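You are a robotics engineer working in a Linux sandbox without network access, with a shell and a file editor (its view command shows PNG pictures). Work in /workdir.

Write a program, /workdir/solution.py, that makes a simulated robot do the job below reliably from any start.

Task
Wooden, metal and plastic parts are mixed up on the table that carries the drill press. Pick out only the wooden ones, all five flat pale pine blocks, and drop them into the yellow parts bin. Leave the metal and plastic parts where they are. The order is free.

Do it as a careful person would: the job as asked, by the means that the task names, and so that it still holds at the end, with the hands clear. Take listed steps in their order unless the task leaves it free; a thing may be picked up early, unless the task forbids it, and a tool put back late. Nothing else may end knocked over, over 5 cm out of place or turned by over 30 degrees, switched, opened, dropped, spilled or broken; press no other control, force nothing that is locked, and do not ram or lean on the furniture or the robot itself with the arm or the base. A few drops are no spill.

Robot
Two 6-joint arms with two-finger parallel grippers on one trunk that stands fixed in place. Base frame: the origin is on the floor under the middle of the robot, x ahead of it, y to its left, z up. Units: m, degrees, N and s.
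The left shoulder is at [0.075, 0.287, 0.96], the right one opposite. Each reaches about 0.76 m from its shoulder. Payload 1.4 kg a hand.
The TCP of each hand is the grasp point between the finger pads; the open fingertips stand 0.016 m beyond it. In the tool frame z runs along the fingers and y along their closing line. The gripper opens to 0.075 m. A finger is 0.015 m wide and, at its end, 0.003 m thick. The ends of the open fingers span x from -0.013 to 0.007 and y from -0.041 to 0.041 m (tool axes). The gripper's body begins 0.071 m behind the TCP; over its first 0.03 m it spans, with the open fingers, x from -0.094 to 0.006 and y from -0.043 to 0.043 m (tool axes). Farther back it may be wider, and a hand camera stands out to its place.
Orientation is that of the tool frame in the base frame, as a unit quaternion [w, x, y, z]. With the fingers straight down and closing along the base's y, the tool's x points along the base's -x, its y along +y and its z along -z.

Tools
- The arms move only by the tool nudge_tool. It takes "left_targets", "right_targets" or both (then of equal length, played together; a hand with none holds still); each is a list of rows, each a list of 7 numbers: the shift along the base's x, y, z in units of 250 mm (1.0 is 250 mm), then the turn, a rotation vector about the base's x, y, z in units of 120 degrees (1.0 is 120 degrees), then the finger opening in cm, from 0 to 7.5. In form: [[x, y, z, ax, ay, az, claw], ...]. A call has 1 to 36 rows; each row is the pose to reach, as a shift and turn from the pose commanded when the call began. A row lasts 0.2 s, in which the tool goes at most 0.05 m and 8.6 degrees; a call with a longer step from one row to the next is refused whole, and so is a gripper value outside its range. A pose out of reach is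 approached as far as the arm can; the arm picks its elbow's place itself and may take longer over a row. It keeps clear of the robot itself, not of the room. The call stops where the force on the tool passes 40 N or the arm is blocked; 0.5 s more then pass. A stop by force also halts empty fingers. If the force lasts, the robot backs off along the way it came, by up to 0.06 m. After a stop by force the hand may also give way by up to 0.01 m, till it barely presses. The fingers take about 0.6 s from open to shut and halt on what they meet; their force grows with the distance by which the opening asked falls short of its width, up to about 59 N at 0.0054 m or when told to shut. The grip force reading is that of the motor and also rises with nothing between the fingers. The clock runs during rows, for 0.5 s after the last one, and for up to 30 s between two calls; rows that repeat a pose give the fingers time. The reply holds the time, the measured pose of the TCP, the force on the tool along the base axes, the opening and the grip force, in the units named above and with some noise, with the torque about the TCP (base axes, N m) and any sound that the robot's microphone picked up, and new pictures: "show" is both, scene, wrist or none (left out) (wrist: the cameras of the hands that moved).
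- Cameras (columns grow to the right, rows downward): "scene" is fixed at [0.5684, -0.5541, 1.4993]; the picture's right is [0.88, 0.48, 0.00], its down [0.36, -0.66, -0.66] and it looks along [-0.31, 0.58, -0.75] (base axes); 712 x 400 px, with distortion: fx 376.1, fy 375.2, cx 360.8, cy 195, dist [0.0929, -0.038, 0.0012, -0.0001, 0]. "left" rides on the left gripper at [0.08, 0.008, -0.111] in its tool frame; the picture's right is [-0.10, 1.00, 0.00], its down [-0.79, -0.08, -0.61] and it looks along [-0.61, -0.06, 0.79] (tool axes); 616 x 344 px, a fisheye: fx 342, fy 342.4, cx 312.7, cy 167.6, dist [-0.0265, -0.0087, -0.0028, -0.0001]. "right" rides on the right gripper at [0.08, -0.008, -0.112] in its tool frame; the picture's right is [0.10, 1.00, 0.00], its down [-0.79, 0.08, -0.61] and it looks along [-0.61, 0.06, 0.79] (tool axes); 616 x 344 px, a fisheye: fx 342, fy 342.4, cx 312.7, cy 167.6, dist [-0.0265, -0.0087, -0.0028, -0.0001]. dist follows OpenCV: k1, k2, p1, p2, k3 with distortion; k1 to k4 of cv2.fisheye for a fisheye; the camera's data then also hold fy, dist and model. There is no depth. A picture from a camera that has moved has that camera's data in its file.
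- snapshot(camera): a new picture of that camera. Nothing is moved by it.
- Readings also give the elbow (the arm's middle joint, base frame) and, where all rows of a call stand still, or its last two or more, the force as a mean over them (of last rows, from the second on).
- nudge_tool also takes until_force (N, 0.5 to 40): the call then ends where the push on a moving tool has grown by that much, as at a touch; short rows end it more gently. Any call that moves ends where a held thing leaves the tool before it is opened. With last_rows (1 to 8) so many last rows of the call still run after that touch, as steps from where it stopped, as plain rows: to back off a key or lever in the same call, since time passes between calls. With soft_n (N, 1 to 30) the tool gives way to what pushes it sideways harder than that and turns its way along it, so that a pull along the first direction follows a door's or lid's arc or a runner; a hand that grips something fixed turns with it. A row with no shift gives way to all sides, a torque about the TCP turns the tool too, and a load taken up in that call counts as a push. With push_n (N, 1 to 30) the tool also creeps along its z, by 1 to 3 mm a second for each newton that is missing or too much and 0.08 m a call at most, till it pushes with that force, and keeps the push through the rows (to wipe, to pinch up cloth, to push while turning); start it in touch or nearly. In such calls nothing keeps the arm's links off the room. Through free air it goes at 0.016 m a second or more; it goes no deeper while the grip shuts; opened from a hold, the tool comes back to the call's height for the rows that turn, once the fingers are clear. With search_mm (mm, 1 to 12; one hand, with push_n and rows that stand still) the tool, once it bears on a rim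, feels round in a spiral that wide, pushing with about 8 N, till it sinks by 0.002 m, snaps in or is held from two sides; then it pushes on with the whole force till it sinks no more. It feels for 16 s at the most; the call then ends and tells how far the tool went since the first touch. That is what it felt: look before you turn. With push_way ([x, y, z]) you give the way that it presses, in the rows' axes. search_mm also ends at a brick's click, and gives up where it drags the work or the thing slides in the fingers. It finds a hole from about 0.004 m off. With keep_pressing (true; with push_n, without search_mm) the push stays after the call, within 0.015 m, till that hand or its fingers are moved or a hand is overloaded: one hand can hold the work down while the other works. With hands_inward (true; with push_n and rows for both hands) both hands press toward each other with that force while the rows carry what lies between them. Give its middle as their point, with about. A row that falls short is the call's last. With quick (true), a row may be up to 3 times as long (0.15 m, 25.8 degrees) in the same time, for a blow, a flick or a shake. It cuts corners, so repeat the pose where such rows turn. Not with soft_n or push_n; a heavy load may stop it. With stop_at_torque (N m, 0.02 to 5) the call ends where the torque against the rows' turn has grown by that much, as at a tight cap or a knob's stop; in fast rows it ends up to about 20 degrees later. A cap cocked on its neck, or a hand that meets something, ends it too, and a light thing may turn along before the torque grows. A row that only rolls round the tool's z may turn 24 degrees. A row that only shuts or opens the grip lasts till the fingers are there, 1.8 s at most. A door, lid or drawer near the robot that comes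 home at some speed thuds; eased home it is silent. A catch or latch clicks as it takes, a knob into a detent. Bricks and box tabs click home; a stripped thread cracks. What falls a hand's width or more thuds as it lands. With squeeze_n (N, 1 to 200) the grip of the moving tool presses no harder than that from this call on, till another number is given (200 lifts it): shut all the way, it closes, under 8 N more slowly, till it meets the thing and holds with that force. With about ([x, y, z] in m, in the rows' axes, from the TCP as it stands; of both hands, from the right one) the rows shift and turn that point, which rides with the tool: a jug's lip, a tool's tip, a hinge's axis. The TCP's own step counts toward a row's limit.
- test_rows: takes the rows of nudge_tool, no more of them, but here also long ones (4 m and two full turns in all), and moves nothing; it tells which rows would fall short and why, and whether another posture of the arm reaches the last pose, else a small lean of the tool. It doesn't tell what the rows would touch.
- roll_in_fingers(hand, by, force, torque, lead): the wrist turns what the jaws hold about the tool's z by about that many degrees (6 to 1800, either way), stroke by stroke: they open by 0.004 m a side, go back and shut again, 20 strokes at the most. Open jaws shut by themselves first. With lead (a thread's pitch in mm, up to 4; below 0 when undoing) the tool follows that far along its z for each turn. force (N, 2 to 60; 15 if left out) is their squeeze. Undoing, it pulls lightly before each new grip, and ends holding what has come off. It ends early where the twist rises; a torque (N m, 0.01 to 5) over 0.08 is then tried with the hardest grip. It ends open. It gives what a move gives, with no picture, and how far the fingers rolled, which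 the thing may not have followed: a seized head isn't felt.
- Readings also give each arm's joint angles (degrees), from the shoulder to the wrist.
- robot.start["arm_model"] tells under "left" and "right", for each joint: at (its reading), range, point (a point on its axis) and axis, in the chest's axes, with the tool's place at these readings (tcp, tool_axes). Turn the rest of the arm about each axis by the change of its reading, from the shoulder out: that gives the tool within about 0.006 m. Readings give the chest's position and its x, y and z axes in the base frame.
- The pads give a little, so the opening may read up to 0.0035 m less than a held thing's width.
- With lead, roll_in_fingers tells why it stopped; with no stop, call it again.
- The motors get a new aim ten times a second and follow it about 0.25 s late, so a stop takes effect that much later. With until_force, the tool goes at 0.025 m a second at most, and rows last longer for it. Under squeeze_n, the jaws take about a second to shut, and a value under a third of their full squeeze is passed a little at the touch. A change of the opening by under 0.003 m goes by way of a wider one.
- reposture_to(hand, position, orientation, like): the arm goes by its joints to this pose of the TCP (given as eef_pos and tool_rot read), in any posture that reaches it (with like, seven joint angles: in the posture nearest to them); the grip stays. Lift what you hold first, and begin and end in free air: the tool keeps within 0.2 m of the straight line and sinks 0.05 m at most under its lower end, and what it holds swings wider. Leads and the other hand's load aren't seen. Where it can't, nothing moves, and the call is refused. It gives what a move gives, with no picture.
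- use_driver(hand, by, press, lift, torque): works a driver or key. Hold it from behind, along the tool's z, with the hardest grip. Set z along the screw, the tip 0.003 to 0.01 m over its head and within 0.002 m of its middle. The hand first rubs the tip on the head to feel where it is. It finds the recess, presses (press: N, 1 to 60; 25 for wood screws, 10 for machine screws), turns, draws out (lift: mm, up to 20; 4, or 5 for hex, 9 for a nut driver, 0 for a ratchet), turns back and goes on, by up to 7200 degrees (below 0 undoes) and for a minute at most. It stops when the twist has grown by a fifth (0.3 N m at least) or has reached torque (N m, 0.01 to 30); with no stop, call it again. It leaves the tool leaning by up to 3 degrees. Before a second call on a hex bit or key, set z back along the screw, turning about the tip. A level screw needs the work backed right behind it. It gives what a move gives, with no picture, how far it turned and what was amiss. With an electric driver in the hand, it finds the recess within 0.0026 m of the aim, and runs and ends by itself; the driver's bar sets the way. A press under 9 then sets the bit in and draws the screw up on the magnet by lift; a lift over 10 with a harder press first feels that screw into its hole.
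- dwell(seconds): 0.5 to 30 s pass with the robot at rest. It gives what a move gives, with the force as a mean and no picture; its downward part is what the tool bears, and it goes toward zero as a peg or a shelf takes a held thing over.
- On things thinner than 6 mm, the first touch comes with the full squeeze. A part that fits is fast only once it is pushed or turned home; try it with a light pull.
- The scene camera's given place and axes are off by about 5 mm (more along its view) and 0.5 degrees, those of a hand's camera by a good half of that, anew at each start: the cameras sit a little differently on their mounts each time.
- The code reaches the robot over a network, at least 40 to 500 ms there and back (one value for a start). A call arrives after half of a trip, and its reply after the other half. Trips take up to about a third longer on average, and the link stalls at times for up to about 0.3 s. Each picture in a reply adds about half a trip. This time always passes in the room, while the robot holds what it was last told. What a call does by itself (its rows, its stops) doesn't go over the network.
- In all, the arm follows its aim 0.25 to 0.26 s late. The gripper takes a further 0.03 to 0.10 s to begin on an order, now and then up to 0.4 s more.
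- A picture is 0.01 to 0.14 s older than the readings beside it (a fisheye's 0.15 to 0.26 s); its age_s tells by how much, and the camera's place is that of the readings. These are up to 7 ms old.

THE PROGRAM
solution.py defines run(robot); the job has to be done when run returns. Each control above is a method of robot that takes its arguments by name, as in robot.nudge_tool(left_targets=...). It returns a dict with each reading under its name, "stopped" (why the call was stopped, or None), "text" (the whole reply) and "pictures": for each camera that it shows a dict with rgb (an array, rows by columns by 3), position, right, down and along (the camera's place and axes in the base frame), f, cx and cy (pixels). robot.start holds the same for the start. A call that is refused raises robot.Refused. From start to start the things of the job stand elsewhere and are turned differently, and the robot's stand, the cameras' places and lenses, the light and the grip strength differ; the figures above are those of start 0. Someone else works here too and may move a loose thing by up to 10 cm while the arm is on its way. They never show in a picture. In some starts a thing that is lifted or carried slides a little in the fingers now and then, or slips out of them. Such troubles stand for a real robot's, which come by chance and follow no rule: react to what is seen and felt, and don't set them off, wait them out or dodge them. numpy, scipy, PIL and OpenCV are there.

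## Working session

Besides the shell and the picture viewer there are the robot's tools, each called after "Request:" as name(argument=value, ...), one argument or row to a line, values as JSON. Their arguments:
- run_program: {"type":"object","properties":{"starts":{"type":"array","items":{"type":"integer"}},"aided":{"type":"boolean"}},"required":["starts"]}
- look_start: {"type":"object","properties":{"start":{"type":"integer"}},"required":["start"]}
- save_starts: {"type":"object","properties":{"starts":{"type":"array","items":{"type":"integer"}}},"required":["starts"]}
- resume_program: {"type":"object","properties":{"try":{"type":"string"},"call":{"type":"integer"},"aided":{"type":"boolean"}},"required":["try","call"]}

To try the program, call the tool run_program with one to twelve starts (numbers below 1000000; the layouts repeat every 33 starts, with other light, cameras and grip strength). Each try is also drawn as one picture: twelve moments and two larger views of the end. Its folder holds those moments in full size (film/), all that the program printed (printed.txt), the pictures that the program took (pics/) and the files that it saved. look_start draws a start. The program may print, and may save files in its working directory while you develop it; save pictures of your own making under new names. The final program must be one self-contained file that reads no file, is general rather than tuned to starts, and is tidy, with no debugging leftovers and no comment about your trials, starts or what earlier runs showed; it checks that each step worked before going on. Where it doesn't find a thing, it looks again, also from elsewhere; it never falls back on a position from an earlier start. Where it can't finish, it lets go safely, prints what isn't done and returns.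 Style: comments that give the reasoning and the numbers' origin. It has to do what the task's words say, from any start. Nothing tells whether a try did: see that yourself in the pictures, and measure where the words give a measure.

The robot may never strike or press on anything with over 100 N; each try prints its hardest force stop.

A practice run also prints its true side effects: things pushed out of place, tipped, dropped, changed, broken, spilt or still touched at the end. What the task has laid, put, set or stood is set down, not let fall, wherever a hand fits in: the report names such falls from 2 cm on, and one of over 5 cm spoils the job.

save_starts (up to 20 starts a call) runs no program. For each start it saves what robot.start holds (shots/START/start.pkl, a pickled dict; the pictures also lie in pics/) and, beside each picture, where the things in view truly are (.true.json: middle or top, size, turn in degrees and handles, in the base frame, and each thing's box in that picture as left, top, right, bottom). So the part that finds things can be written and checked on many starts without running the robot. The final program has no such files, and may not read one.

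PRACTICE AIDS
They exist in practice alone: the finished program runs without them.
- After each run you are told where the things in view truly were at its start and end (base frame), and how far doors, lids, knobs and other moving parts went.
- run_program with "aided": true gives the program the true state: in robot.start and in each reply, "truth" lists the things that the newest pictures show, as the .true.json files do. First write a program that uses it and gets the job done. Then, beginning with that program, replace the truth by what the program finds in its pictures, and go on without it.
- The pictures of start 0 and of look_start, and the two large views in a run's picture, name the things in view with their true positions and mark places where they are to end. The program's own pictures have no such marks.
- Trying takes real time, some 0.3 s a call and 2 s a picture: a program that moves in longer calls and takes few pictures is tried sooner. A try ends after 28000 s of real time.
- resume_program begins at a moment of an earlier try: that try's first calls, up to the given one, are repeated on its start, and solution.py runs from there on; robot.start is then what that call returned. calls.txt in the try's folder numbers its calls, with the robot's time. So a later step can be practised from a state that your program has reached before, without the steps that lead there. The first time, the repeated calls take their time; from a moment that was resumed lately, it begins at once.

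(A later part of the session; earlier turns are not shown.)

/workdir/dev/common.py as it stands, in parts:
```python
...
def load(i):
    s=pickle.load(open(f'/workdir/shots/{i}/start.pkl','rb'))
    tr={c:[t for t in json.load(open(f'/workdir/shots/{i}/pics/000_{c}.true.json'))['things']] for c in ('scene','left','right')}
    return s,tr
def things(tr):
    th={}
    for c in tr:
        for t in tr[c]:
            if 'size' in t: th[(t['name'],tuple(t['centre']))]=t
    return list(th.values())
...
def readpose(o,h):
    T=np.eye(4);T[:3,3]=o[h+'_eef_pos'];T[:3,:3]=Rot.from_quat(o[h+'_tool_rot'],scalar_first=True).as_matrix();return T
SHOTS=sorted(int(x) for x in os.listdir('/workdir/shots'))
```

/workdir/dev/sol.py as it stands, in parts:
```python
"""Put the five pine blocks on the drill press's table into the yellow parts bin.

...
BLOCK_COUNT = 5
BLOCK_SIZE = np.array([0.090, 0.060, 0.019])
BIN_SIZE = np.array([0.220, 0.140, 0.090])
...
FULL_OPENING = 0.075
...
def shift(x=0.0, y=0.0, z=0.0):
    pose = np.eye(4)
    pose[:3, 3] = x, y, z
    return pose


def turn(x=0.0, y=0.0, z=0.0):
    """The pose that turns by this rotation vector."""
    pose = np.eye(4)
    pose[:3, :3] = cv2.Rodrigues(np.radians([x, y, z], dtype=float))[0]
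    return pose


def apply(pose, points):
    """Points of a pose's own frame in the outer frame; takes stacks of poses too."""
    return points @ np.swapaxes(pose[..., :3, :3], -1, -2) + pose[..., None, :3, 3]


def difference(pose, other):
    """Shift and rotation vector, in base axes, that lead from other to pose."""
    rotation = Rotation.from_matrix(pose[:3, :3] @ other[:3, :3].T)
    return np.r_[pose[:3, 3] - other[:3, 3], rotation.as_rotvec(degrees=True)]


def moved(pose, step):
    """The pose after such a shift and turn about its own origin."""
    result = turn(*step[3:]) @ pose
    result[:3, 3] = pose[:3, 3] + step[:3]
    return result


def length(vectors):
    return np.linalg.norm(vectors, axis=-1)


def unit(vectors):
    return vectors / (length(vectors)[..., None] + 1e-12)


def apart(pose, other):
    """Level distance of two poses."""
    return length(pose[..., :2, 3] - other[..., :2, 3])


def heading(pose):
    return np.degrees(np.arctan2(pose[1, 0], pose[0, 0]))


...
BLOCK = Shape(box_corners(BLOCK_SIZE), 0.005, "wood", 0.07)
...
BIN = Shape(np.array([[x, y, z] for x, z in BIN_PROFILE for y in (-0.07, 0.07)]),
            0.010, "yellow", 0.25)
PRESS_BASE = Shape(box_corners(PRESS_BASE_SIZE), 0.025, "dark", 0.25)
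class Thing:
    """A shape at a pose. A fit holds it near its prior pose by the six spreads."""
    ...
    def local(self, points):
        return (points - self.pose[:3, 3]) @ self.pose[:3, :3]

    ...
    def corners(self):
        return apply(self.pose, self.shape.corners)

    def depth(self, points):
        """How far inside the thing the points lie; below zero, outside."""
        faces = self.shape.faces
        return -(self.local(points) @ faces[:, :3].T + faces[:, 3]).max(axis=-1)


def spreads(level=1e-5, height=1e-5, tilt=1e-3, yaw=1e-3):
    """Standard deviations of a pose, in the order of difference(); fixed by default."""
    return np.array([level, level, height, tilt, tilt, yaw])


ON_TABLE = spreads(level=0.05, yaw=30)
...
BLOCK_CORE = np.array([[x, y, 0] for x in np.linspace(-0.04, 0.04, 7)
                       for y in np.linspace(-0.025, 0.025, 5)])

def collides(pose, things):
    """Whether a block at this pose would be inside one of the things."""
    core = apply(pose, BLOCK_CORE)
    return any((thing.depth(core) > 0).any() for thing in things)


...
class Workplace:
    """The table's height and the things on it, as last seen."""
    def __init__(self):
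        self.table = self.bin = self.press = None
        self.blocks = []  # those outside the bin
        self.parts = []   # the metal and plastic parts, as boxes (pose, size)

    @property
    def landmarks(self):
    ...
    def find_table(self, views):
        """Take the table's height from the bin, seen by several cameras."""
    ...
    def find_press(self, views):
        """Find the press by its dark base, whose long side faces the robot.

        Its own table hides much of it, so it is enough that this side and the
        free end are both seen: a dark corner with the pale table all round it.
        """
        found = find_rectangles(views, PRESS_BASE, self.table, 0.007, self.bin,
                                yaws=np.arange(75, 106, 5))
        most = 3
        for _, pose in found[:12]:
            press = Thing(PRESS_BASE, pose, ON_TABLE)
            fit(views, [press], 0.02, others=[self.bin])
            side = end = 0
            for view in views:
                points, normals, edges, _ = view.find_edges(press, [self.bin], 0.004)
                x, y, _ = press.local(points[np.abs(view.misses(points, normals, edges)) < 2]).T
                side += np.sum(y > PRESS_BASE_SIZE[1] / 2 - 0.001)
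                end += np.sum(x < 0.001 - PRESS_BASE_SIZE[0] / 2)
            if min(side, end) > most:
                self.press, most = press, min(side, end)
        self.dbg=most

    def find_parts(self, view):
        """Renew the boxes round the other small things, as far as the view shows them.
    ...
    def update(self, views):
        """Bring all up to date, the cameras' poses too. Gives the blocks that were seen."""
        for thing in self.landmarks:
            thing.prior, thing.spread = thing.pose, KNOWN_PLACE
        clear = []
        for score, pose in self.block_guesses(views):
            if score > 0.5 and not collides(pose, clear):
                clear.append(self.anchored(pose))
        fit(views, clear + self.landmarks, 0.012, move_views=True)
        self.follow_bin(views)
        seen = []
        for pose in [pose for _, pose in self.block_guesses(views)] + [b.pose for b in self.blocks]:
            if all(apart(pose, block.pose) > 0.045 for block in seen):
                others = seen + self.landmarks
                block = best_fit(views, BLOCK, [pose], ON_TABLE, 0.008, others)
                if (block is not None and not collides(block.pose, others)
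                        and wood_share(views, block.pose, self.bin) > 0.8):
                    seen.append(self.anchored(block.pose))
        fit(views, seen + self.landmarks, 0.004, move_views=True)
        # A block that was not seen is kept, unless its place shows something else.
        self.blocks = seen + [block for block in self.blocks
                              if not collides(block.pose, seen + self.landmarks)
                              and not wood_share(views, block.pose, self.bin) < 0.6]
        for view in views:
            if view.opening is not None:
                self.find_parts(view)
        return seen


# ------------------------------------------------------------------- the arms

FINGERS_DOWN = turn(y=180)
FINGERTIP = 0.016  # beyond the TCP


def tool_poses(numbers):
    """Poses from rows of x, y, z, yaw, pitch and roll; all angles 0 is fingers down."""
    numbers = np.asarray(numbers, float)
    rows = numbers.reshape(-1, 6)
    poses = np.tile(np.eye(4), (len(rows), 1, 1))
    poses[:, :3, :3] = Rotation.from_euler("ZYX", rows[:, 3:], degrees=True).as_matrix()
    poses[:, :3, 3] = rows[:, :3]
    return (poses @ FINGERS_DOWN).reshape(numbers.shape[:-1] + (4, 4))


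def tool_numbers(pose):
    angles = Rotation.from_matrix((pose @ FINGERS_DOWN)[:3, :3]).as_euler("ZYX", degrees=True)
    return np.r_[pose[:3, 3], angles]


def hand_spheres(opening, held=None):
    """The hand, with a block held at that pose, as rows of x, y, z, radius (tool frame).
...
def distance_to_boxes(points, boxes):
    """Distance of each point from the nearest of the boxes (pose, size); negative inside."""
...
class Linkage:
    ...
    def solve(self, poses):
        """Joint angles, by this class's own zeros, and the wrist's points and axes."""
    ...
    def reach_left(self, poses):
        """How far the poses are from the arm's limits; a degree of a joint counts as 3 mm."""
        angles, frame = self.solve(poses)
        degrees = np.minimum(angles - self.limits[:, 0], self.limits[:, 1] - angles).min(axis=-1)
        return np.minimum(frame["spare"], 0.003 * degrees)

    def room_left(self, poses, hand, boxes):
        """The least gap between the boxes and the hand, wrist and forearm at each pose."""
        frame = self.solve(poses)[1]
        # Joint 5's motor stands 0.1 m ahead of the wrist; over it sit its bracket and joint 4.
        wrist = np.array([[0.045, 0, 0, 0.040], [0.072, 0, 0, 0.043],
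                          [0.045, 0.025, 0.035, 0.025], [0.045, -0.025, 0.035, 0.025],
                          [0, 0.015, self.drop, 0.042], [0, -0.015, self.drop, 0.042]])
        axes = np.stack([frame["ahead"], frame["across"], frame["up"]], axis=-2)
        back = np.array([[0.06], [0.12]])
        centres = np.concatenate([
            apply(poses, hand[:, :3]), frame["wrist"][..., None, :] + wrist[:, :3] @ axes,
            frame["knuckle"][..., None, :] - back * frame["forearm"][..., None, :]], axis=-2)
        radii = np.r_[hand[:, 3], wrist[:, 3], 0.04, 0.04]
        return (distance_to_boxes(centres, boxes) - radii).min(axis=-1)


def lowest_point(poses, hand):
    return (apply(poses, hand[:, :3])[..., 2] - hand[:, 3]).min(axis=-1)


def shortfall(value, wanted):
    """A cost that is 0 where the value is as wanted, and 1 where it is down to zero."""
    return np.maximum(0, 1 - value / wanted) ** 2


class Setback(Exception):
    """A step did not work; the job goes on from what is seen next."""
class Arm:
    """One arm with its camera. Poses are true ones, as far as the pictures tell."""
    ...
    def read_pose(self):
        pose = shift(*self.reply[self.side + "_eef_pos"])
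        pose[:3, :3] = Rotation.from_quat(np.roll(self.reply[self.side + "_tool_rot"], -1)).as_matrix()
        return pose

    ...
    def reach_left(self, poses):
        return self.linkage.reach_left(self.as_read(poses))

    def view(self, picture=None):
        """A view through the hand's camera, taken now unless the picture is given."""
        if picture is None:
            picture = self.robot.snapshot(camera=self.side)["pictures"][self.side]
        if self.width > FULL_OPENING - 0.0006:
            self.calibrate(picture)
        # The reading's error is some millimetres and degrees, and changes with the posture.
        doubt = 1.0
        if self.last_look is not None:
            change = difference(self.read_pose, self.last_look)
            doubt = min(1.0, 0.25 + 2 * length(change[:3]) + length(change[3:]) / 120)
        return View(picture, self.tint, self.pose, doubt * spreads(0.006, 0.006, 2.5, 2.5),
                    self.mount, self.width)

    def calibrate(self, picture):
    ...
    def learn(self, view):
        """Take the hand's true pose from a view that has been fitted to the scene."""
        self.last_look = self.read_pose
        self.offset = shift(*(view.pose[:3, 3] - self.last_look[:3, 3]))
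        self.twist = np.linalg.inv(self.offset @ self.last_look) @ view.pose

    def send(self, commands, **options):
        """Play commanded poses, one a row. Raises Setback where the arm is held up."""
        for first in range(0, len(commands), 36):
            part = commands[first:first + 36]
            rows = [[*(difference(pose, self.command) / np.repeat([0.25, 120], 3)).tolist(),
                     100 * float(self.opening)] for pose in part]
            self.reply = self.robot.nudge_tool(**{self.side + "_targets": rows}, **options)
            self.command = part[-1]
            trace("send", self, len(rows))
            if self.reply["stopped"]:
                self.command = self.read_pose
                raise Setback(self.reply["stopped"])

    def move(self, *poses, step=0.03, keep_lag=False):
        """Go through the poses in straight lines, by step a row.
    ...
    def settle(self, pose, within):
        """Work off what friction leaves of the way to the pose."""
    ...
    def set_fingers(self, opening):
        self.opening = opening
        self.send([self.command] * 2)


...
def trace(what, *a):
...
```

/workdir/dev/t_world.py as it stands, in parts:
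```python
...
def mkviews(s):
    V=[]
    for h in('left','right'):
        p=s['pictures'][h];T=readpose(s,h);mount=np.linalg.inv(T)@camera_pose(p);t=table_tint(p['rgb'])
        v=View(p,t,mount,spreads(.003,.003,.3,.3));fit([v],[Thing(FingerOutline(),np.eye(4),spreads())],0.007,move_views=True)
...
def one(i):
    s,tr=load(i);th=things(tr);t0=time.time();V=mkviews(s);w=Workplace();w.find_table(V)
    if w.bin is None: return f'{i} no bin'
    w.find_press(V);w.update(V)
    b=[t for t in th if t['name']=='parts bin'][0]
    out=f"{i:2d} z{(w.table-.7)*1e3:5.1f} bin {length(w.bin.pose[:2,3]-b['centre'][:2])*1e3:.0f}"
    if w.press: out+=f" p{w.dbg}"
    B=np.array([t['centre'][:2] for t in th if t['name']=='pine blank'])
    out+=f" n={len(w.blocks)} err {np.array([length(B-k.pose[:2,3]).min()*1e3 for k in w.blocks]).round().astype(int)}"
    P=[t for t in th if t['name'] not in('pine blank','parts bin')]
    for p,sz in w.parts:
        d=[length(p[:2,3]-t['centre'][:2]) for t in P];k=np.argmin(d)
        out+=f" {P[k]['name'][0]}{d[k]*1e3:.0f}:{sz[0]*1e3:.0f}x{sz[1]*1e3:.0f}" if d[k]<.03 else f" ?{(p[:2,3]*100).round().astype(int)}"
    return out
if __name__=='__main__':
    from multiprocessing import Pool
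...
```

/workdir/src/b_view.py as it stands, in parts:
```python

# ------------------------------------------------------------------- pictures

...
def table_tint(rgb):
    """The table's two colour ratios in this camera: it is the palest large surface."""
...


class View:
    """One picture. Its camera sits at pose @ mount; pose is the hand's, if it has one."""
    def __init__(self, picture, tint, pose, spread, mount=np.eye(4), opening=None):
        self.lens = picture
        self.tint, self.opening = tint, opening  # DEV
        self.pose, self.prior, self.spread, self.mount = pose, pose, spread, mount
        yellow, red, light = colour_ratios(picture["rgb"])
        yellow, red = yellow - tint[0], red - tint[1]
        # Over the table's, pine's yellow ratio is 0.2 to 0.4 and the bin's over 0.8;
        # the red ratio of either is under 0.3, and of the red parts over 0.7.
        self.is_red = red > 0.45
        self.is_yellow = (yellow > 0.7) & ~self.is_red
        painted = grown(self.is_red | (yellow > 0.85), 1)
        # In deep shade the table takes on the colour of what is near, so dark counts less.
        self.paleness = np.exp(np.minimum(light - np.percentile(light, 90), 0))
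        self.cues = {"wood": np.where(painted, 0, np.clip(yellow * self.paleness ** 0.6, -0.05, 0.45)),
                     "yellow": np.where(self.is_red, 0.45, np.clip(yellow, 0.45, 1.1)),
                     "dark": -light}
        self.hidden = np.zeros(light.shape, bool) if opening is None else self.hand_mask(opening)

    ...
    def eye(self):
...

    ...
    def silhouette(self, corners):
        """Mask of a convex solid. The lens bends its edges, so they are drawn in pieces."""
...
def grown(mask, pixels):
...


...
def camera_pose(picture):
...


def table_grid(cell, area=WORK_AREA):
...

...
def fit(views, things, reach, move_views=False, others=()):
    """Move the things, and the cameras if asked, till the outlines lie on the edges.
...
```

```bash
cd /workdir; export OPENBLAS_NUM_THREADS=1; python - <<'E'
p='src/b_view.py'; s=open(p).read()
s=s.replace("        self.tint, self.opening = tint, opening  # DEV\n","")
s=s.replace("        self.lens = picture\n","        self.lens, self.on_hand = picture, opening is not None\n")
open(p,'w').write(s)
p='src/c_world.py'; s=open(p).read()
s=s.replace("        self.dbg=most\n","").replace("if view.opening is not None:","if view.on_hand:")
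s=s.replace('''as boxes (pose, size)
''','''as boxes (pose, size)
        self.ground = np.empty((0, 2))  # points on which something has been seen to stand
''')
s=s.replace('''                self.find_parts(view)
        return seen
''','''                self.find_parts(view)
        self.ground = np.vstack([self.ground] + [t.corners()[:, :2] for t in seen + self.landmarks])
        return seen

    def inside_table(self, poses):
        """How far the poses lie inside the area that is known to be table."""
        borders = ConvexHull(self.ground).equations
        return -(poses[..., :2, 3] @ borders[:, :2].T + borders[:, 2]).max(axis=-1)

    def boxes(self, without=None):
        """All that stands on the table, as boxes. Without the bin means: within its walls."""
        solids = [thing for thing in self.blocks + self.landmarks if thing is not without]
        boxes = self.parts + [(thing.pose, thing.shape.size) for thing in solids]
        if self.press is not None:
            boxes += [box_between(self.press.pose, *ends) for ends in PRESS_OVERHEAD]
        if without is self.bin:
            boxes += [box_between(self.bin.pose, *ends) for ends in BIN_WALLS]
        return boxes
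''')
s=s.replace('''

def collides(''','''
# Opposite corners of boxes, from the middle of the press's base (x toward its column): its
# table with all above it, the table's bracket and the column. Measured, and 10 mm added.
PRESS_OVERHEAD = [((-0.245, -0.140, 0.265), (0.020, 0.140, 0.9)),
                  ((-0.020, -0.060, 0.230), (0.200, 0.060, 0.9)),
                  ((0.070, -0.065, 0.000), (0.200, 0.065, 0.9))]
# The bin's walls and lip, from its middle; thickened outward so that nothing fits through them.
BIN_WALLS = [((-0.13, 0.066, -0.045), (0.10, 0.090, 0.045)),
             ((-0.13, -0.090, -0.045), (0.10, -0.066, 0.045)),
             ((-0.13, -0.090, -0.045), (-0.106, 0.090, 0.045)),
             ((0.094, -0.090, -0.045), (0.12, 0.090, 0.006))]


def box_between(pose, corner, opposite):
    return pose @ shift(*np.add(corner, opposite) / 2), np.subtract(opposite, corner)


def collides(''',1)
open(p,'w').write(s)

p='src/d_arm.py'; s=open(p).read()
s=s.replace('"ZYX"','"ZXY"').replace("yaw, pitch and roll; all angles 0 is fingers down.",'''yaw, roll and pitch.

    With all angles 0 the fingers point down. The pitch is about their closing
    line; below zero, the fingertips lead and the wrist stays nearer the robot.
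    ''')
s=s.replace('            trace("send", self, len(rows))\n','')
a=s.index('    def room_left'); b=s.index('        frame = self.solve(poses)[1]\n        # Joint 5')
s=s[:a]+'''    def spheres(self, poses, hand):
        """Middles and radii of spheres that fill the hand, wrist and forearm at each pose."""
'''+s[b:]
s=s.replace('''        radii = np.r_[hand[:, 3], wrist[:, 3], 0.04, 0.04]
        return (distance_to_boxes(centres, boxes) - radii).min(axis=-1)
''','''        return centres, np.r_[hand[:, 3], wrist[:, 3], 0.04, 0.04]
''')
s=s.replace('''    def view(self, picture=None):''','''    def room_left(self, poses, boxes, hand):
        """The least gap between the boxes and the arm at each pose."""
        centres, radii = self.linkage.spheres(poses, hand)
        return (distance_to_boxes(centres, boxes) - radii).min(axis=-1)

    def box(self):
        """A box round the hand and wrist as they stand, for the other arm to keep out of."""
        centres, radii = self.linkage.spheres(self.pose, self.hand)
        return box_between(np.eye(4), (centres.T - radii).min(axis=1), (centres.T + radii).max(axis=1))

    def view(self, picture=None):''')
s=s.replace('''        return View(picture, self.tint, self.pose, doubt * spreads(0.006, 0.006, 2.5, 2.5),
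                    self.mount, self.width)
''','''        view = View(picture, self.tint, np.eye(4), doubt * spreads(0.006, 0.006, 2.5, 2.5),
                    self.mount, self.width)
        if self.held is not None:
            # Between the pads a block can slide two ways, and turn about their closing line.
            block = Thing(BLOCK, self.held, np.array([0.008, 0.001, 0.004, 1, 8, 1]))
            fit([view], [block], 0.012)
            self.held = block.pose
            view.hidden |= grown(view.silhouette(block.corners()), 12)
        view.pose = view.prior = self.pose
        return view
''')
s=s.replace('''            if self.reply["stopped"]:
                self.command = self.read_pose
''','''            if self.reply["stopped"]:
                self.command = self.read_pose
''')
s+='''
    def holds_block(self):
        """Whether the shut fingers stand a block's width or thickness apart."""
        return self.opening == 0 and np.abs(self.width - BLOCK_SIZE[1:]).min() < 0.006
'''
open(p,'w').write(s)
E
cat > src/e_plan.py <<'E'


# ------------------------------------------------------------------- planning

PAD = np.array([-0.003, 0, 0.009])  # the middle of what the pads cover of a flat block's side
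TIP_CLEARANCE = 0.003  # over the table, in a grip
HOVER = 0.030          # over a grip: the fingertips then clear the block by 14 mm
BIN_FLOOR = 0.007      # over the table
STACK_PLACES = (-0.052, 0.041)  # along the bin, from its middle: two blocks end to end
DECK = box_between(np.eye(4), (-0.2, -0.45, 0), (0.19, 0.45, 0.87))  # the robot's own


def combinations(*values):
    """One array for each argument; together they hold every combination of the values."""
    return np.array(list(itertools.product(*values))).T


def poses_with(point, places, yaw, roll, pitch):
    """Tool poses at these angles that bring a point of the tool frame to the places."""
    poses = tool_poses(np.column_stack(np.broadcast_arrays(0, 0, 0, yaw, roll, pitch)))
    poses[:, :3, 3] = places - poses[:, :3, :3] @ point
    return poses


def raised(poses, by):
    poses = poses.copy()
    poses[..., 2, 3] += by
    return poses


def cheapest(options, costs):
    """The least cost and its option. The cost is infinite if none will do."""
    if len(costs) == 0:
        return np.inf, None
    return np.min(costs), options[np.argmin(costs)]


class Planner:
    """Chooses poses and paths for one arm by trying many against the workplace."""

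    def __init__(self, arm, other_arm, place):
        self.arm, self.other_arm, self.place = arm, other_arm, place

    def costs(self, stages, hand, without=None):
        """For each option, what its tightest stage lacks in reach and room.

        Poses are kept 20 mm clear of things and 40 mm inside the arm's reach if that
        can be had. With under 3 and 8 mm, about the arm's error, they are ruled out.
        """
        stages = np.array(stages)
        reach = self.arm.reach_left(stages).min(axis=0)
        room = np.zeros(len(reach))
        room[reach > 0.008] = self.arm.room_left(
            stages[:, reach > 0.008], self.place.boxes(without) + [DECK], hand).min(axis=0)
        return np.where(room > 0.003, 2 * shortfall(reach, 0.04) + 2 * shortfall(room, 0.02), np.inf)

    def grip(self, pose, without, pitches=(15, 0, -12, -24, -36), offsets=(-0.02, 0, 0.02)):
        """Cost and pose of the best grip across the width or thickness of a block at pose."""
        hand = hand_spheres(FULL_OPENING)
        across = min(pose[:3, 1], pose[:3, 2], key=lambda axis: abs(axis[2]))
        side, pitch, offset = combinations((-1, 1), pitches, offsets)
        x, y, z = np.outer(across, side)
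        poses = poses_with(PAD, pose[:3, 3] + np.outer(offset, pose[:3, 0]),
                           np.degrees(np.arctan2(-x, y)), np.degrees(np.arcsin(z)), pitch)
        poses = raised(poses, np.maximum(0, self.place.table + TIP_CLEARANCE - lowest_point(poses, hand)))
        costs = self.costs([poses, raised(poses, HOVER)], hand, without)
        return cheapest(poses, costs + ((pitch + 12) / 45) ** 2 + (offset / 0.04) ** 2)

    def lookout(self, pose):
        """A pose over and behind this one, from where the camera sees its surroundings."""
        up, back, inward = combinations((0.10, 0.075, 0.05, HOVER), (0.02, 0), (0, 0.03, 0.06))
        poses = raised(np.tile(pose, (len(up), 1, 1)), up)
        poses[:, :2, 3] += (np.outer(back, unit(pose[:2, 0]))
                            + np.outer(inward, unit(self.arm.linkage.root[:2] - pose[:2, 3])))
        return cheapest(poses, self.costs([poses], self.arm.hand) + 5 * (inward - up - back))[1]

    def over_rim(self, poses):
        """The poses lifted till the hand and its block clear the bin's rim by 25 mm."""
        clear = self.place.table + BIN_SIZE[2] + 0.025
        return raised(poses, np.maximum(0, clear - lowest_point(poses, self.arm.hand)))

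    def release(self, stack, height):
        """Cost and pose for letting the held block go just over a stack of that height."""
        held, bin_pose = self.arm.held, self.place.bin.pose
        inward, yaw, pitch, gap = combinations((0, 0.006, 0.015, 0.03), (-12, 0, 12, 168, 180, 192),
                                               np.arange(-42, 20, 6), (0.005, 0.014, 0.026, 0.04))
        along = STACK_PLACES[stack] - np.sign(STACK_PLACES[stack]) * inward
        poses = poses_with(held[:3, 3], bin_pose[:3, 3] + np.outer(along, bin_pose[:3, 0]),
                           heading(bin_pose) + yaw, 0, pitch)
        top = self.place.table + BIN_FLOOR + height
        hand = hand_spheres(self.arm.width + LET_GO, held)
        poses = raised(poses, top + gap - lowest_point(poses, hand))
        fall = (poses @ held)[:, 2, 3] - top - BLOCK_SIZE[2] / 2
        costs = self.costs(np.linspace(poses, self.over_rim(poses), 3), hand, self.place.bin)
        return cheapest(poses, costs + (fall / 0.04) ** 2 + (inward / 0.02) ** 2)

    def hand_over(self, taker):
        """Cost and pose for laying the held block where the taker's arm can grip it best."""
        place, start = self.place, self.arm.pose @ self.arm.held
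        spots = np.array([shift(x, y, place.table + BLOCK_SIZE[2] / 2 + 0.001)
                          for x, y in table_grid(0.02).reshape(-1, 2)])
        spots = spots[place.inside_table(spots) > 0.035]
        spots = (spots[:, None] @ [turn(z=yaw) for yaw in range(0, 360, 20)]).reshape(-1, 4, 4)
        gaps = distance_to_boxes(apply(spots, BLOCK_CORE), place.boxes()).min(axis=1)
        spots = spots[gaps > 0.012]
        poses = spots @ np.linalg.inv(self.arm.held)
        costs = self.costs([poses, raised(poses, HOVER)], hand_spheres(FULL_OPENING, self.arm.held))
        costs += 2 * apart(spots, start) + shortfall(place.inside_table(spots), 0.07)
        best = np.inf, None
        for i in np.argsort(costs):
            if costs[i] < best[0]:
                cost = costs[i] + 2 * taker.grip(spots[i], None, (-12, -24), (0,))[0]
                best = min(best, (cost, poses[i]), key=lambda option: option[0])
        return best

    def slide(self, block, grippers):
        """Cost, pose on the block's top and way for sliding it to where it can be gripped."""
        place, hand = self.place, hand_spheres(0)
        yaw, pitch = combinations(np.arange(-120, 121, 20), (0, -15, -30, -45))
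        poses = poses_with([0, 0, FINGERTIP], block.pose[:3, 3], yaw, 0, pitch)
        poses = raised(poses, block.pose[2, 3] + BLOCK_SIZE[2] / 2 - lowest_point(poses, hand))
        best = np.inf, None, None
        for distance, angle in itertools.product((0.02, 0.035, 0.05, 0.07), range(0, 360, 30)):
            way = distance * (block.pose @ turn(z=angle))[:2, 0]
            track = np.linspace(block.pose, shift(*way) @ block.pose, 6)
            gaps = distance_to_boxes(apply(track, BLOCK_CORE), place.boxes(block)).min(axis=1)
            if gaps.min() > min(gaps[0] - 0.001, 0.012) and place.inside_table(track[-1]) > 0.025:
                costs = self.costs([raised(poses, HOVER), poses, shift(*way) @ poses], hand, block)
                cost, pose = cheapest(poses, costs + (pitch / 45) ** 2)
                cost += 10 * distance + min(g.grip(track[-1], block)[0] for g in grippers)
                best = min(best, (cost, pose, way), key=lambda option: option[0])
        return best

    def path(self, goal):
        """Poses that lead to the goal: up and in toward the robot as needed, across, and down."""
        arm, table = self.arm, self.place.table
        height, *inward = combinations(table + np.array([0, 0.07, 0.1, 0.14, 0.18]),
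                                       (0, 0.04, 0.09), (0, 0.04, 0.09))
        routes = np.tile(np.repeat([tool_numbers(arm.pose), tool_numbers(goal)], 2, axis=0),
                         (len(height), 1, 1))
        turns = routes[:, 1:3]
        turns[..., 2] = np.maximum(turns[..., 2], height[:, None])
        turns[..., :2] += np.transpose(inward)[..., None] * unit(arm.linkage.root[:2] - turns[..., :2])
        poses = tool_poses(np.linspace(routes[:, :-1], routes[:, 1:], 16, axis=2))
        boxes = self.place.boxes() + [DECK, self.other_arm.box(),
                                      box_between(np.eye(4), (0, -1, 0), (1, 1, table))]
        room, reach = arm.room_left(poses, boxes, arm.hand), arm.reach_left(poses)
        lack = (shortfall(room, 0.03) + shortfall(reach, 0.02)).mean(axis=2)
        legs = length(np.diff(routes, axis=1) * np.repeat([1, 0.001], 3))
        costs = np.sum(legs * (1 + 15 * lack), axis=1)
        for margin in room, reach:
            # The way may be as tight as its ends are, but hardly tighter.
            least = min(margin[0, 0, 0], margin[0, -1, -1], 0.011) - 0.003
            costs[margin.min(axis=(1, 2)) < least] = np.inf
        cost, route = cheapest(routes, costs)
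        if cost == np.inf:
            raise Setback("no free path")
        return tool_poses(route[1:][np.r_[length(np.diff(route, axis=0))[:2] > 1e-6, True]])
E
cat > src/f_job.py <<'E'


# -------------------------------------------------------------------- the job

LET_GO = 0.010   # how much wider than the block the fingers open in the bin
MOST_STEPS = 30  # a block takes one to three steps; the rest is for setbacks
# For the left hand, mirrored for the right: x, y, height over the table, yaw and pitch.
# None reaches farther out than the hands do at the start. The first is the place of rest.
LOOKOUTS = [(0.27, 0.41, 0.30, 0, 0), (0.33, 0.20, 0.28, -25, -28), (0.26, 0.12, 0.30, 0, 5),
            (0.28, 0.30, 0.28, -50, 0), (0.26, 0.00, 0.30, -20, -10), (0.27, 0.27, 0.28, 0, 5)]


class Job:
    def __init__(self, robot):
        self.robot, self.place = robot, Workplace()
        self.arms = left, right = Arm(robot, "left"), Arm(robot, "right")
        self.plan = {left: Planner(left, right, self.place), right: Planner(right, left, self.place)}
        self.scene_tint = table_tint(robot.start["pictures"]["scene"]["rgb"])
        self.stacks = [0, 0]  # how many blocks lie at the bin's two places

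    @property
    def unaccounted(self):
        return BLOCK_COUNT - sum(self.stacks) - len(self.place.blocks)

    @property
    def filler(self):
        """The arm nearer the bin."""
        return min(self.arms, key=lambda arm: length(arm.linkage.root - self.place.bin.pose[:3, 3]))

    def scene_view(self, picture=None):
        if picture is None:
            picture = self.robot.snapshot(camera="scene")["pictures"]["scene"]
        return View(picture, self.scene_tint, camera_pose(picture), spreads(0.008, 0.012, 0.5, 0.5))

    def look(self, arm):
        view = arm.view()
        if self.place.press is None:
            self.place.update([view])
            self.place.find_press([view])
        seen = self.place.update([view])
        arm.learn(view)
        return seen

    def look_at(self, arm, block):
        """The block as the arm's camera shows it now; it may have been moved by 0.1 m."""
        seen = [other for other in self.look(arm) if apart(other.pose, block.pose) < 0.045]
        if not seen:
            raise Setback("a block is no longer where it was")
        return seen[0]

    def lookout(self, arm, number):
        x, y, height, yaw, pitch = LOOKOUTS[number]
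        side = np.sign(arm.linkage.root[1])
        return tool_poses([x, side * y, self.place.table + height, side * yaw, 0, pitch])

    def travel(self, arm, goal, within=None):
        """Go to the goal, with the other arm out of the way."""
        self.rest(self.plan[arm].other_arm)
        arm.move(*self.plan[arm].path(goal))
        if within is not None:
            arm.settle(goal, within)

    def rest(self, arm):
        goal = self.lookout(arm, 0)
        if length(difference(goal, arm.pose)[:3]) > 0.04:
            arm.move(*self.plan[arm].path(goal))

    def get_bearings(self):
        pictures = self.robot.start["pictures"]
        views = [arm.view(pictures[arm.side]) for arm in self.arms] + [self.scene_view(pictures["scene"])]
        self.place.find_table(views)
        self.place.update(views)
        for arm, view in zip(self.arms, views):
            arm.learn(view)

    def search(self):
        """Look from one place after another till the press and all the blocks are found."""
        for number, arm in itertools.product(range(1, len(LOOKOUTS)), self.arms[::-1]):
            self.travel(arm, self.lookout(arm, number))
            self.look(arm)
            if self.place.press is not None and self.unaccounted <= 0:
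                return

    def pick(self, arm, block):
        plan = self.plan[arm]
        grip = plan.grip(block.pose, block)[1]
        self.travel(arm, plan.lookout(grip))
        for _ in range(5):
            block = self.look_at(arm, block)
            cost, grip = plan.grip(block.pose, block)
            if cost == np.inf:
                raise Setback("no room to grip the block")
            error = difference(raised(grip, HOVER), arm.pose)
            if length(error[:3]) < 0.005 and length(error[3:]) < 3:
                break
            self.travel(arm, raised(grip, HOVER), within=0.002)
        else:
            raise Setback("the hand does not come to rest over the block")
        arm.move(grip, step=0.01, keep_lag=True)
        if arm.pose[2, 3] > grip[2, 3] + 0.01:
            raise Setback("a finger stands on something")
        arm.settle(grip, 0.003)
        arm.set_fingers(0)
        if not arm.holds_block():
            raise Setback("the fingers missed the block")
        self.place.blocks.remove(block)
        arm.held = np.linalg.inv(grip) @ block.pose
        arm.move(raised(grip, HOVER), step=0.015)
        self.look(arm)

    def let_go(self, arm, away):
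        if not arm.holds_block():
            raise Setback("the block has slipped out")
        arm.held = None
        arm.set_fingers(min(FULL_OPENING, arm.width + LET_GO))
        arm.move(away, step=0.02)
        arm.set_fingers(FULL_OPENING)

    def store(self, arm):
        plan = self.plan[arm]
        for looks in range(5):
            options = [(*plan.release(stack, count * BLOCK_SIZE[2]), stack)
                       for stack, count in enumerate(self.stacks)]
            cost, release, stack = min(options, key=lambda o: o[0] + 3 * self.stacks[o[2]] + 1.5 * o[2])
            if cost == np.inf:
                raise Setback("no way into the bin")
            above = plan.over_rim(release)
            error = difference(above, arm.pose)
            if looks and length(error[:3]) < 0.025 and length(error[3:]) < 15:
                break
            self.travel(arm, above, within=0.004)
            self.look(arm)
        else:
            raise Setback("the hand does not come to rest over the bin")
        arm.move(above, keep_lag=True)
        arm.settle(above, 0.003)
        arm.move(release, step=0.015)
        if arm.pose[2, 3] > release[2, 3] + 0.025:
            raise Setback("the block has met the bin's rim")
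        self.let_go(arm, above)
        self.stacks[stack] += 1
        self.look(arm)

    def hand_over(self, arm):
        plan = self.plan[arm]
        cost, pose = plan.hand_over(self.plan[self.filler])
        if cost == np.inf:
            raise Setback("no free place that both arms reach")
        self.travel(arm, plan.lookout(pose))
        self.look(arm)
        self.travel(arm, raised(pose, HOVER), within=0.004)
        arm.move(pose, step=0.01, keep_lag=True)
        block = Thing(BLOCK, pose @ arm.held, ON_TABLE)
        self.let_go(arm, raised(pose, HOVER))
        self.place.blocks.append(block)
        self.look(arm)

    def slide(self, arm, block):
        plan = self.plan[arm]
        pose = plan.slide(block, self.plan.values())[1]
        self.travel(arm, plan.lookout(pose))
        block = self.look_at(arm, block)
        cost, pose, way = plan.slide(block, self.plan.values())
        if cost == np.inf:
            raise Setback("no room to slide the block")
        arm.set_fingers(0)
        self.travel(arm, raised(pose, 0.015), within=0.002)
        pressing = raised(pose, -0.007)
        arm.move(pressing, step=0.008, keep_lag=True)
        arm.send([shift(*way * share) @ arm.command for share in np.linspace(0.1, 1 + 0.008 / length(way), 10)])
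        arm.move(raised(arm.pose, HOVER))
        block.pose = shift(*way) @ block.pose
        self.travel(arm, plan.lookout(shift(*way) @ pose))
        arm.set_fingers(FULL_OPENING)
        self.look(arm)

    def next_step(self):
        for arm in self.arms:
            if arm.held is not None:
                return self.store(arm) if arm is self.filler else self.hand_over(arm)
        filler, helper = self.filler, self.plan[self.filler].other_arm
        blocks = sorted(self.place.blocks, key=lambda block: apart(block.pose, self.place.bin.pose))
        for block in blocks:
            if self.plan[filler].grip(block.pose, block)[0] < 1.8:
                return self.pick(filler, block)
        for block in blocks:
            if self.plan[helper].grip(block.pose, block)[0] < 1.8:
                return self.pick(helper, block)
            for arm in filler, helper:
                if self.plan[arm].slide(block, self.plan.values())[0] < np.inf:
                    return self.slide(arm, block)
        raise Setback("no block can be reached")

    def recover(self):
        for arm in self.arms:
            if arm.held is not None and not arm.holds_block():
                arm.held = None
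            if arm.held is None and arm.opening == 0:
                arm.set_fingers(min(FULL_OPENING, arm.width + LET_GO))
            if arm.pose[2, 3] < self.place.table + 0.13:
                inside = self.place.bin.depth(arm.pose[:3, 3]) > -0.03
                arm.move(self.plan[arm].over_rim(arm.pose) if inside else raised(arm.pose, HOVER))
            if arm.held is None and arm.opening < FULL_OPENING:
                arm.set_fingers(FULL_OPENING)

    def work(self):
        self.get_bearings()
        self.search()
        for _ in range(MOST_STEPS):
            try:
                if all(arm.held is None for arm in self.arms) and not self.place.blocks:
                    self.search()
                    if not self.place.blocks:
                        break
                self.next_step()
            except Setback as reason:
                print("Setback:", reason)
                self.recover()
        for arm in self.arms:
            self.rest(arm)
        print("in the bin:", self.stacks)


def run(robot):
    Job(robot).work()
E
cat > dev/trace.py <<'E'


import pickle, time, traceback
np.set_printoptions(precision=1, suppress=True, linewidth=220)
LOG, TXT = [], []
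def _mm(pose): return (tool_numbers(pose) * [1e3, 1e3, 1e3, 1, 1, 1]).round().astype(int).tolist()
def _th(t): return (*(t.pose[:2, 3] * 1e3).round().astype(int).tolist(), round(heading(t.pose)))
def _wrap(cls, name, before=None, after=None):
    old = getattr(cls, name)
    def new(self, *a, **k):
        c = before(self, *a, **k) if before else None
        r = None
        try:
            r = old(self, *a, **k)
            return r
        finally:
            if after: after(self, c, r, *a, **k)
    setattr(cls, name, new)
def _sent(arm, c, res, commands, **k):
    r = arm.reply; s = arm.side
    TXT.append(" ".join(map(str, (f"  {r['time']:6.1f} {s[0]} n{len(commands):2d} at", _mm(arm.pose), "lag", (difference(arm.read_pose, commands[-1])[:3] * 1e3).round().astype(int).tolist(),
          "F", r[s + "_contact_force"], "w", r[s + "_width"], r["stopped"] or "",
          {k: v for k, v in r.items() if not k.startswith(("left_", "right_", "chest", "left joints", "right joints")) and k not in ("stopped", "text", "time", "truth", "pictures")} or ""))))
def _view(v, picture, tint, pose, spread, mount=np.eye(4), opening=None): v.tint, v.opening = tint, opening
def _before_update(w, views): return pickle.dumps({k: ([(t.pose) for t in x] if k == "blocks" else x.pose if isinstance(x, Thing) else x) for k, x in vars(w).items()})
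def _updated(w, state, seen, views):
    def lens(v): return {**v.lens, "rgb": cv2.imencode(".png", v.lens["rgb"])[1]}
    LOG.append(dict(state=state, after=_before_update(w, views), views=[dict(lens=lens(v), pose=v.pose, prior=v.prior, spread=v.spread, mount=v.mount, tint=v.tint, opening=v.opening, **getattr(v, "extra", {})) for v in views]))
    v = views[0]
    held = getattr(v, "extra", {}).get("held")
    TXT.append(f" look {len(LOG) - 1} corr {difference(v.pose, v.prior) * [1e3, 1e3, 1e3, 1, 1, 1]} seen {[_th(b) for b in seen or []]} kept {[_th(b) for b in w.blocks if b not in (seen or [])]} marks {[_th(b) for b in w.landmarks]} parts {[(p[:2, 3] * 1e3).round().astype(int).tolist() for p, _ in w.parts if p[1, 3] < .25]}"
               + ("" if held is None else f" held {held[:3, 3] * 1e3} {np.degrees(np.arctan(held[2, 0] / held[0, 0])):.0f}"))
def _armview(arm, c, v, *a):
    if v is not None: v.extra = dict(side=arm.side, read=arm.read_pose, held=arm.held, joints=arm.reply[arm.side + "_joint angles"], time=arm.reply["time"])
_wrap(Arm, "send", after=_sent); _wrap(View, "__init__", _view); _wrap(Workplace, "update", _before_update, _updated); _wrap(Arm, "view", after=_armview)
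for _n in ("search", "pick", "store", "hand_over", "slide", "recover"):
    _wrap(Job, _n, lambda j, *a, _n=_n, **k: TXT.append(f"{_n.upper()} {[x.side if isinstance(x, Arm) else _th(x) if isinstance(x, Thing) else '' for x in a]}"))
_wrap(Setback, "__init__", lambda e, *a: TXT.append(f"SETBACK {a}"))
_run = run
def run(robot):
    try:
        _run(robot)
    finally:
        pickle.dump(LOG, open("log.pkl", "wb")); open("trace.txt", "w").write("\n".join(TXT) + "\n"); print("cpu", round(time.process_time()), "looks", len(LOG))
E
cat > build.sh <<'E'
#!/bin/bash
cd /workdir; cat src/[a-f]_*.py > dev/sol.py
if [ "$1" = final ]; then cp dev/sol.py solution.py; else cat dev/sol.py dev/trace.py > solution.py; fi
python -c "import ast;ast.parse(open('solution.py').read())"; wc -l dev/sol.py
E
chmod +x build.sh; ./build.sh
cat > dev/t_plan.py <<'E'
"""Kinematic dry run on the true layouts: no pictures, perfect tracking."""
from common import load,things,SHOTS,readpose
from sol import *
import sys,time,copy
class Fake:
    class Refused(Exception): pass
    def __init__(s,start): s.start=start; s.r={k:v for k,v in start.items() if k!='pictures'}; s.r['stopped']=None; s.n=0; s.grip=False
    def nudge_tool(s,**k):
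        s.n+=1
        for h in('left','right'):
            if h+'_targets' in k:
                R=np.array(k[h+'_targets']);P=readpose(s.r,h)
                Q=[P]+[moved(P,r[:6]*np.repeat([.25,120],3)) for r in R]
                for a,b in zip(Q,Q[1:]):
                    d=difference(b,a); assert length(d[:3])<.05 and length(d[3:])<8.6,d
                s.r=dict(s.r);s.r[h+'_eef_pos']=Q[-1][:3,3];s.r[h+'_tool_rot']=np.roll(Rotation.from_matrix(Q[-1][:3,:3]).as_quat(),1)
                s.r[h+'_width']=max(R[-1,6]/100,.06*s.grip)
        return s.r
def setup(i):
    s,tr=load(i);th=things(tr);rb=Fake(s);j=Job(rb);w=j.place
    b=[t for t in th if t['name']=='parts bin'][0];bit=[t for c in tr for t in tr[c] if 'bit' in t['name']][0]['centre']
    w.table=.7;w.bin=Thing(BIN,shift(*b['centre'])@turn(z=b['yaw']-90),spreads());w.press=Thing(PRESS_BASE,shift(bit[0],bit[1]+.114,.715)@turn(z=90),spreads())
    w.blocks=[Thing(BLOCK,shift(*t['centre'][:2],.7095)@turn(z=t['yaw']),ON_TABLE) for t in th if t['name']=='pine blank']
    w.parts=[(shift(*t['centre'])@turn(z=t['yaw']),np.array(t['size'])+[.004,.004,0]) for t in th if t['name'] not in('pine blank','parts bin')]
    w.ground=np.vstack([t.corners()[:,:2] for t in w.blocks+w.landmarks])
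    return rb,j,w
def one(i):
    rb,j,w=setup(i);out=[f'{i}:']
    j.get_bearings=lambda:None; j.look=lambda arm:list(w.blocks)
    def wrap(n):
        old=getattr(j,n)
        def new(arm,*a):
            if n in('pick','slide'): rb.grip=n=='pick'
            if n=='pick':
                c,g=j.plan[arm].grip(a[0].pose,a[0])[:2];out.append(f"{arm.side[0].upper()}{c:.1f}/{tool_numbers(g)[5]:.0f}")
            if n=='slide':
                c,p,way=j.plan[arm].slide(a[0],j.plan.values());out.append(f"SLIDE{arm.side[0]}{(a[0].pose[:2,3]*100).round().astype(int)}{(way*1e3).round().astype(int)}/{tool_numbers(p)[5]:.0f}")
            if n=='let_go':
                B=arm.pose@arm.held
                if w.bin.depth(np.r_[B[:2,3],.745])>0: out.append(f"(x{w.bin.local(B[:3,3])[0]*1e3:.0f} z{(B[2,3]-.7165)*1e3:.0f} p{tool_numbers(arm.pose)[5]:.0f})")
                else: out.append(f"->{(B[:2,3]*100).round().astype(int)}")
            return old(arm,*a)
        setattr(j,n,new)
    for n in('pick','slide','let_go'): wrap(n)
    import io,contextlib;f=io.StringIO();t=time.time()
    with contextlib.redirect_stdout(f):
        try: j.work()
        except Exception as e:
            import traceback;print(traceback.format_exc()[-400:])
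    return ' '.join(out)+f' calls {rb.n} {time.time()-t:.0f}s '+' | '.join(dict.fromkeys(f.getvalue().split('\n')))
if __name__=='__main__':
    from multiprocessing import Pool
    cv2.setNumThreads(1)
    for o in Pool(2).imap(one,[int(a) for a in sys.argv[1:]] or range(20)): print(o[:900])
E
cd dev; time python t_plan.py
```

```text
1296 dev/sol.pymultiprocessing.pool.RemoteTraceback: 
"""
Traceback (most recent call last):
  File "/workdir/dev/t_plan.py", line 28, in one
    rb,j,w=setup(i);out=[f'{i}:']
           ~~~~~^^^
  File "/workdir/dev/t_plan.py", line 21, in setup
    b=[t for t in th if t['name']=='parts bin'][0];bit=[t for c in tr for t in tr[c] if 'bit' in t['name']][0]['centre']
                                                       ~~~~~~~~~~~~~~~~~~~~~~~~~~~~~~~~~~~~~~~~~~~~~~~~~~~~^^^
IndexError: list index out of range
"""

The above exception was the direct cause of the following exception:

Traceback (most recent call last):
  File "/workdir/dev/t_plan.py", line 54, in <module>
    for o in Pool(2).imap(one,[int(a) for a in sys.argv[1:]] or range(20)): print(o[:900])
             ~~~~~~~~~~~~^^^^^^^^^^^^^^^^^^^^^^^^^^^^^^^^^^^^^^^^^^^^^^^^^
IndexError: list index out of range

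real	0m0.434s
user	0m0.333s
sys	0m0.071s
```

```bash
cd /workdir/dev; export OPENBLAS_NUM_THREADS=1; python - <<'E'
from common import *
for i in range(20):
    b=[t['centre'][:2] for k in (i,i+33,i+66) for c,ts in load(k)[1].items() for t in ts if 'bit' in t['name']]
    print(i,b[:1],end=' ')
E
python - <<'E'
from t_world import *
for i in (9,42,75,15,48,81,16,49,82):
    s,tr=load(i);V=mkviews(s);w=Workplace();w.find_table(V);w.find_press(V);print(i,w.press and (w.press.pose[:2,3]-[0,.114])*1e3)
E
```

```text
0 [] 1 [] 2 [[0.7, -0.09]] 3 [[0.65, -0.09]] 4 [[0.65, -0.09]] 5 [] 6 [[0.65, -0.09]] 7 [[0.65, -0.09]] 8 [[0.65, -0.04]] 9 [] 10 [] 11 [[0.7, -0.04]] 12 [] 13 [] 14 [] 15 [] 16 [] 17 [] 18 [[0.7, -0.09]] 19 [] 9 [673.6 -89.5]
42 [689.4 -87.5]
75 [ 672.6 -101.5]
15 [745.5 -34.1]
48 [760.2 -40.1]
81 [752.2 -44.8]
16 None
49 [753.5 -41.4]
82 [745.  -35.5]
```

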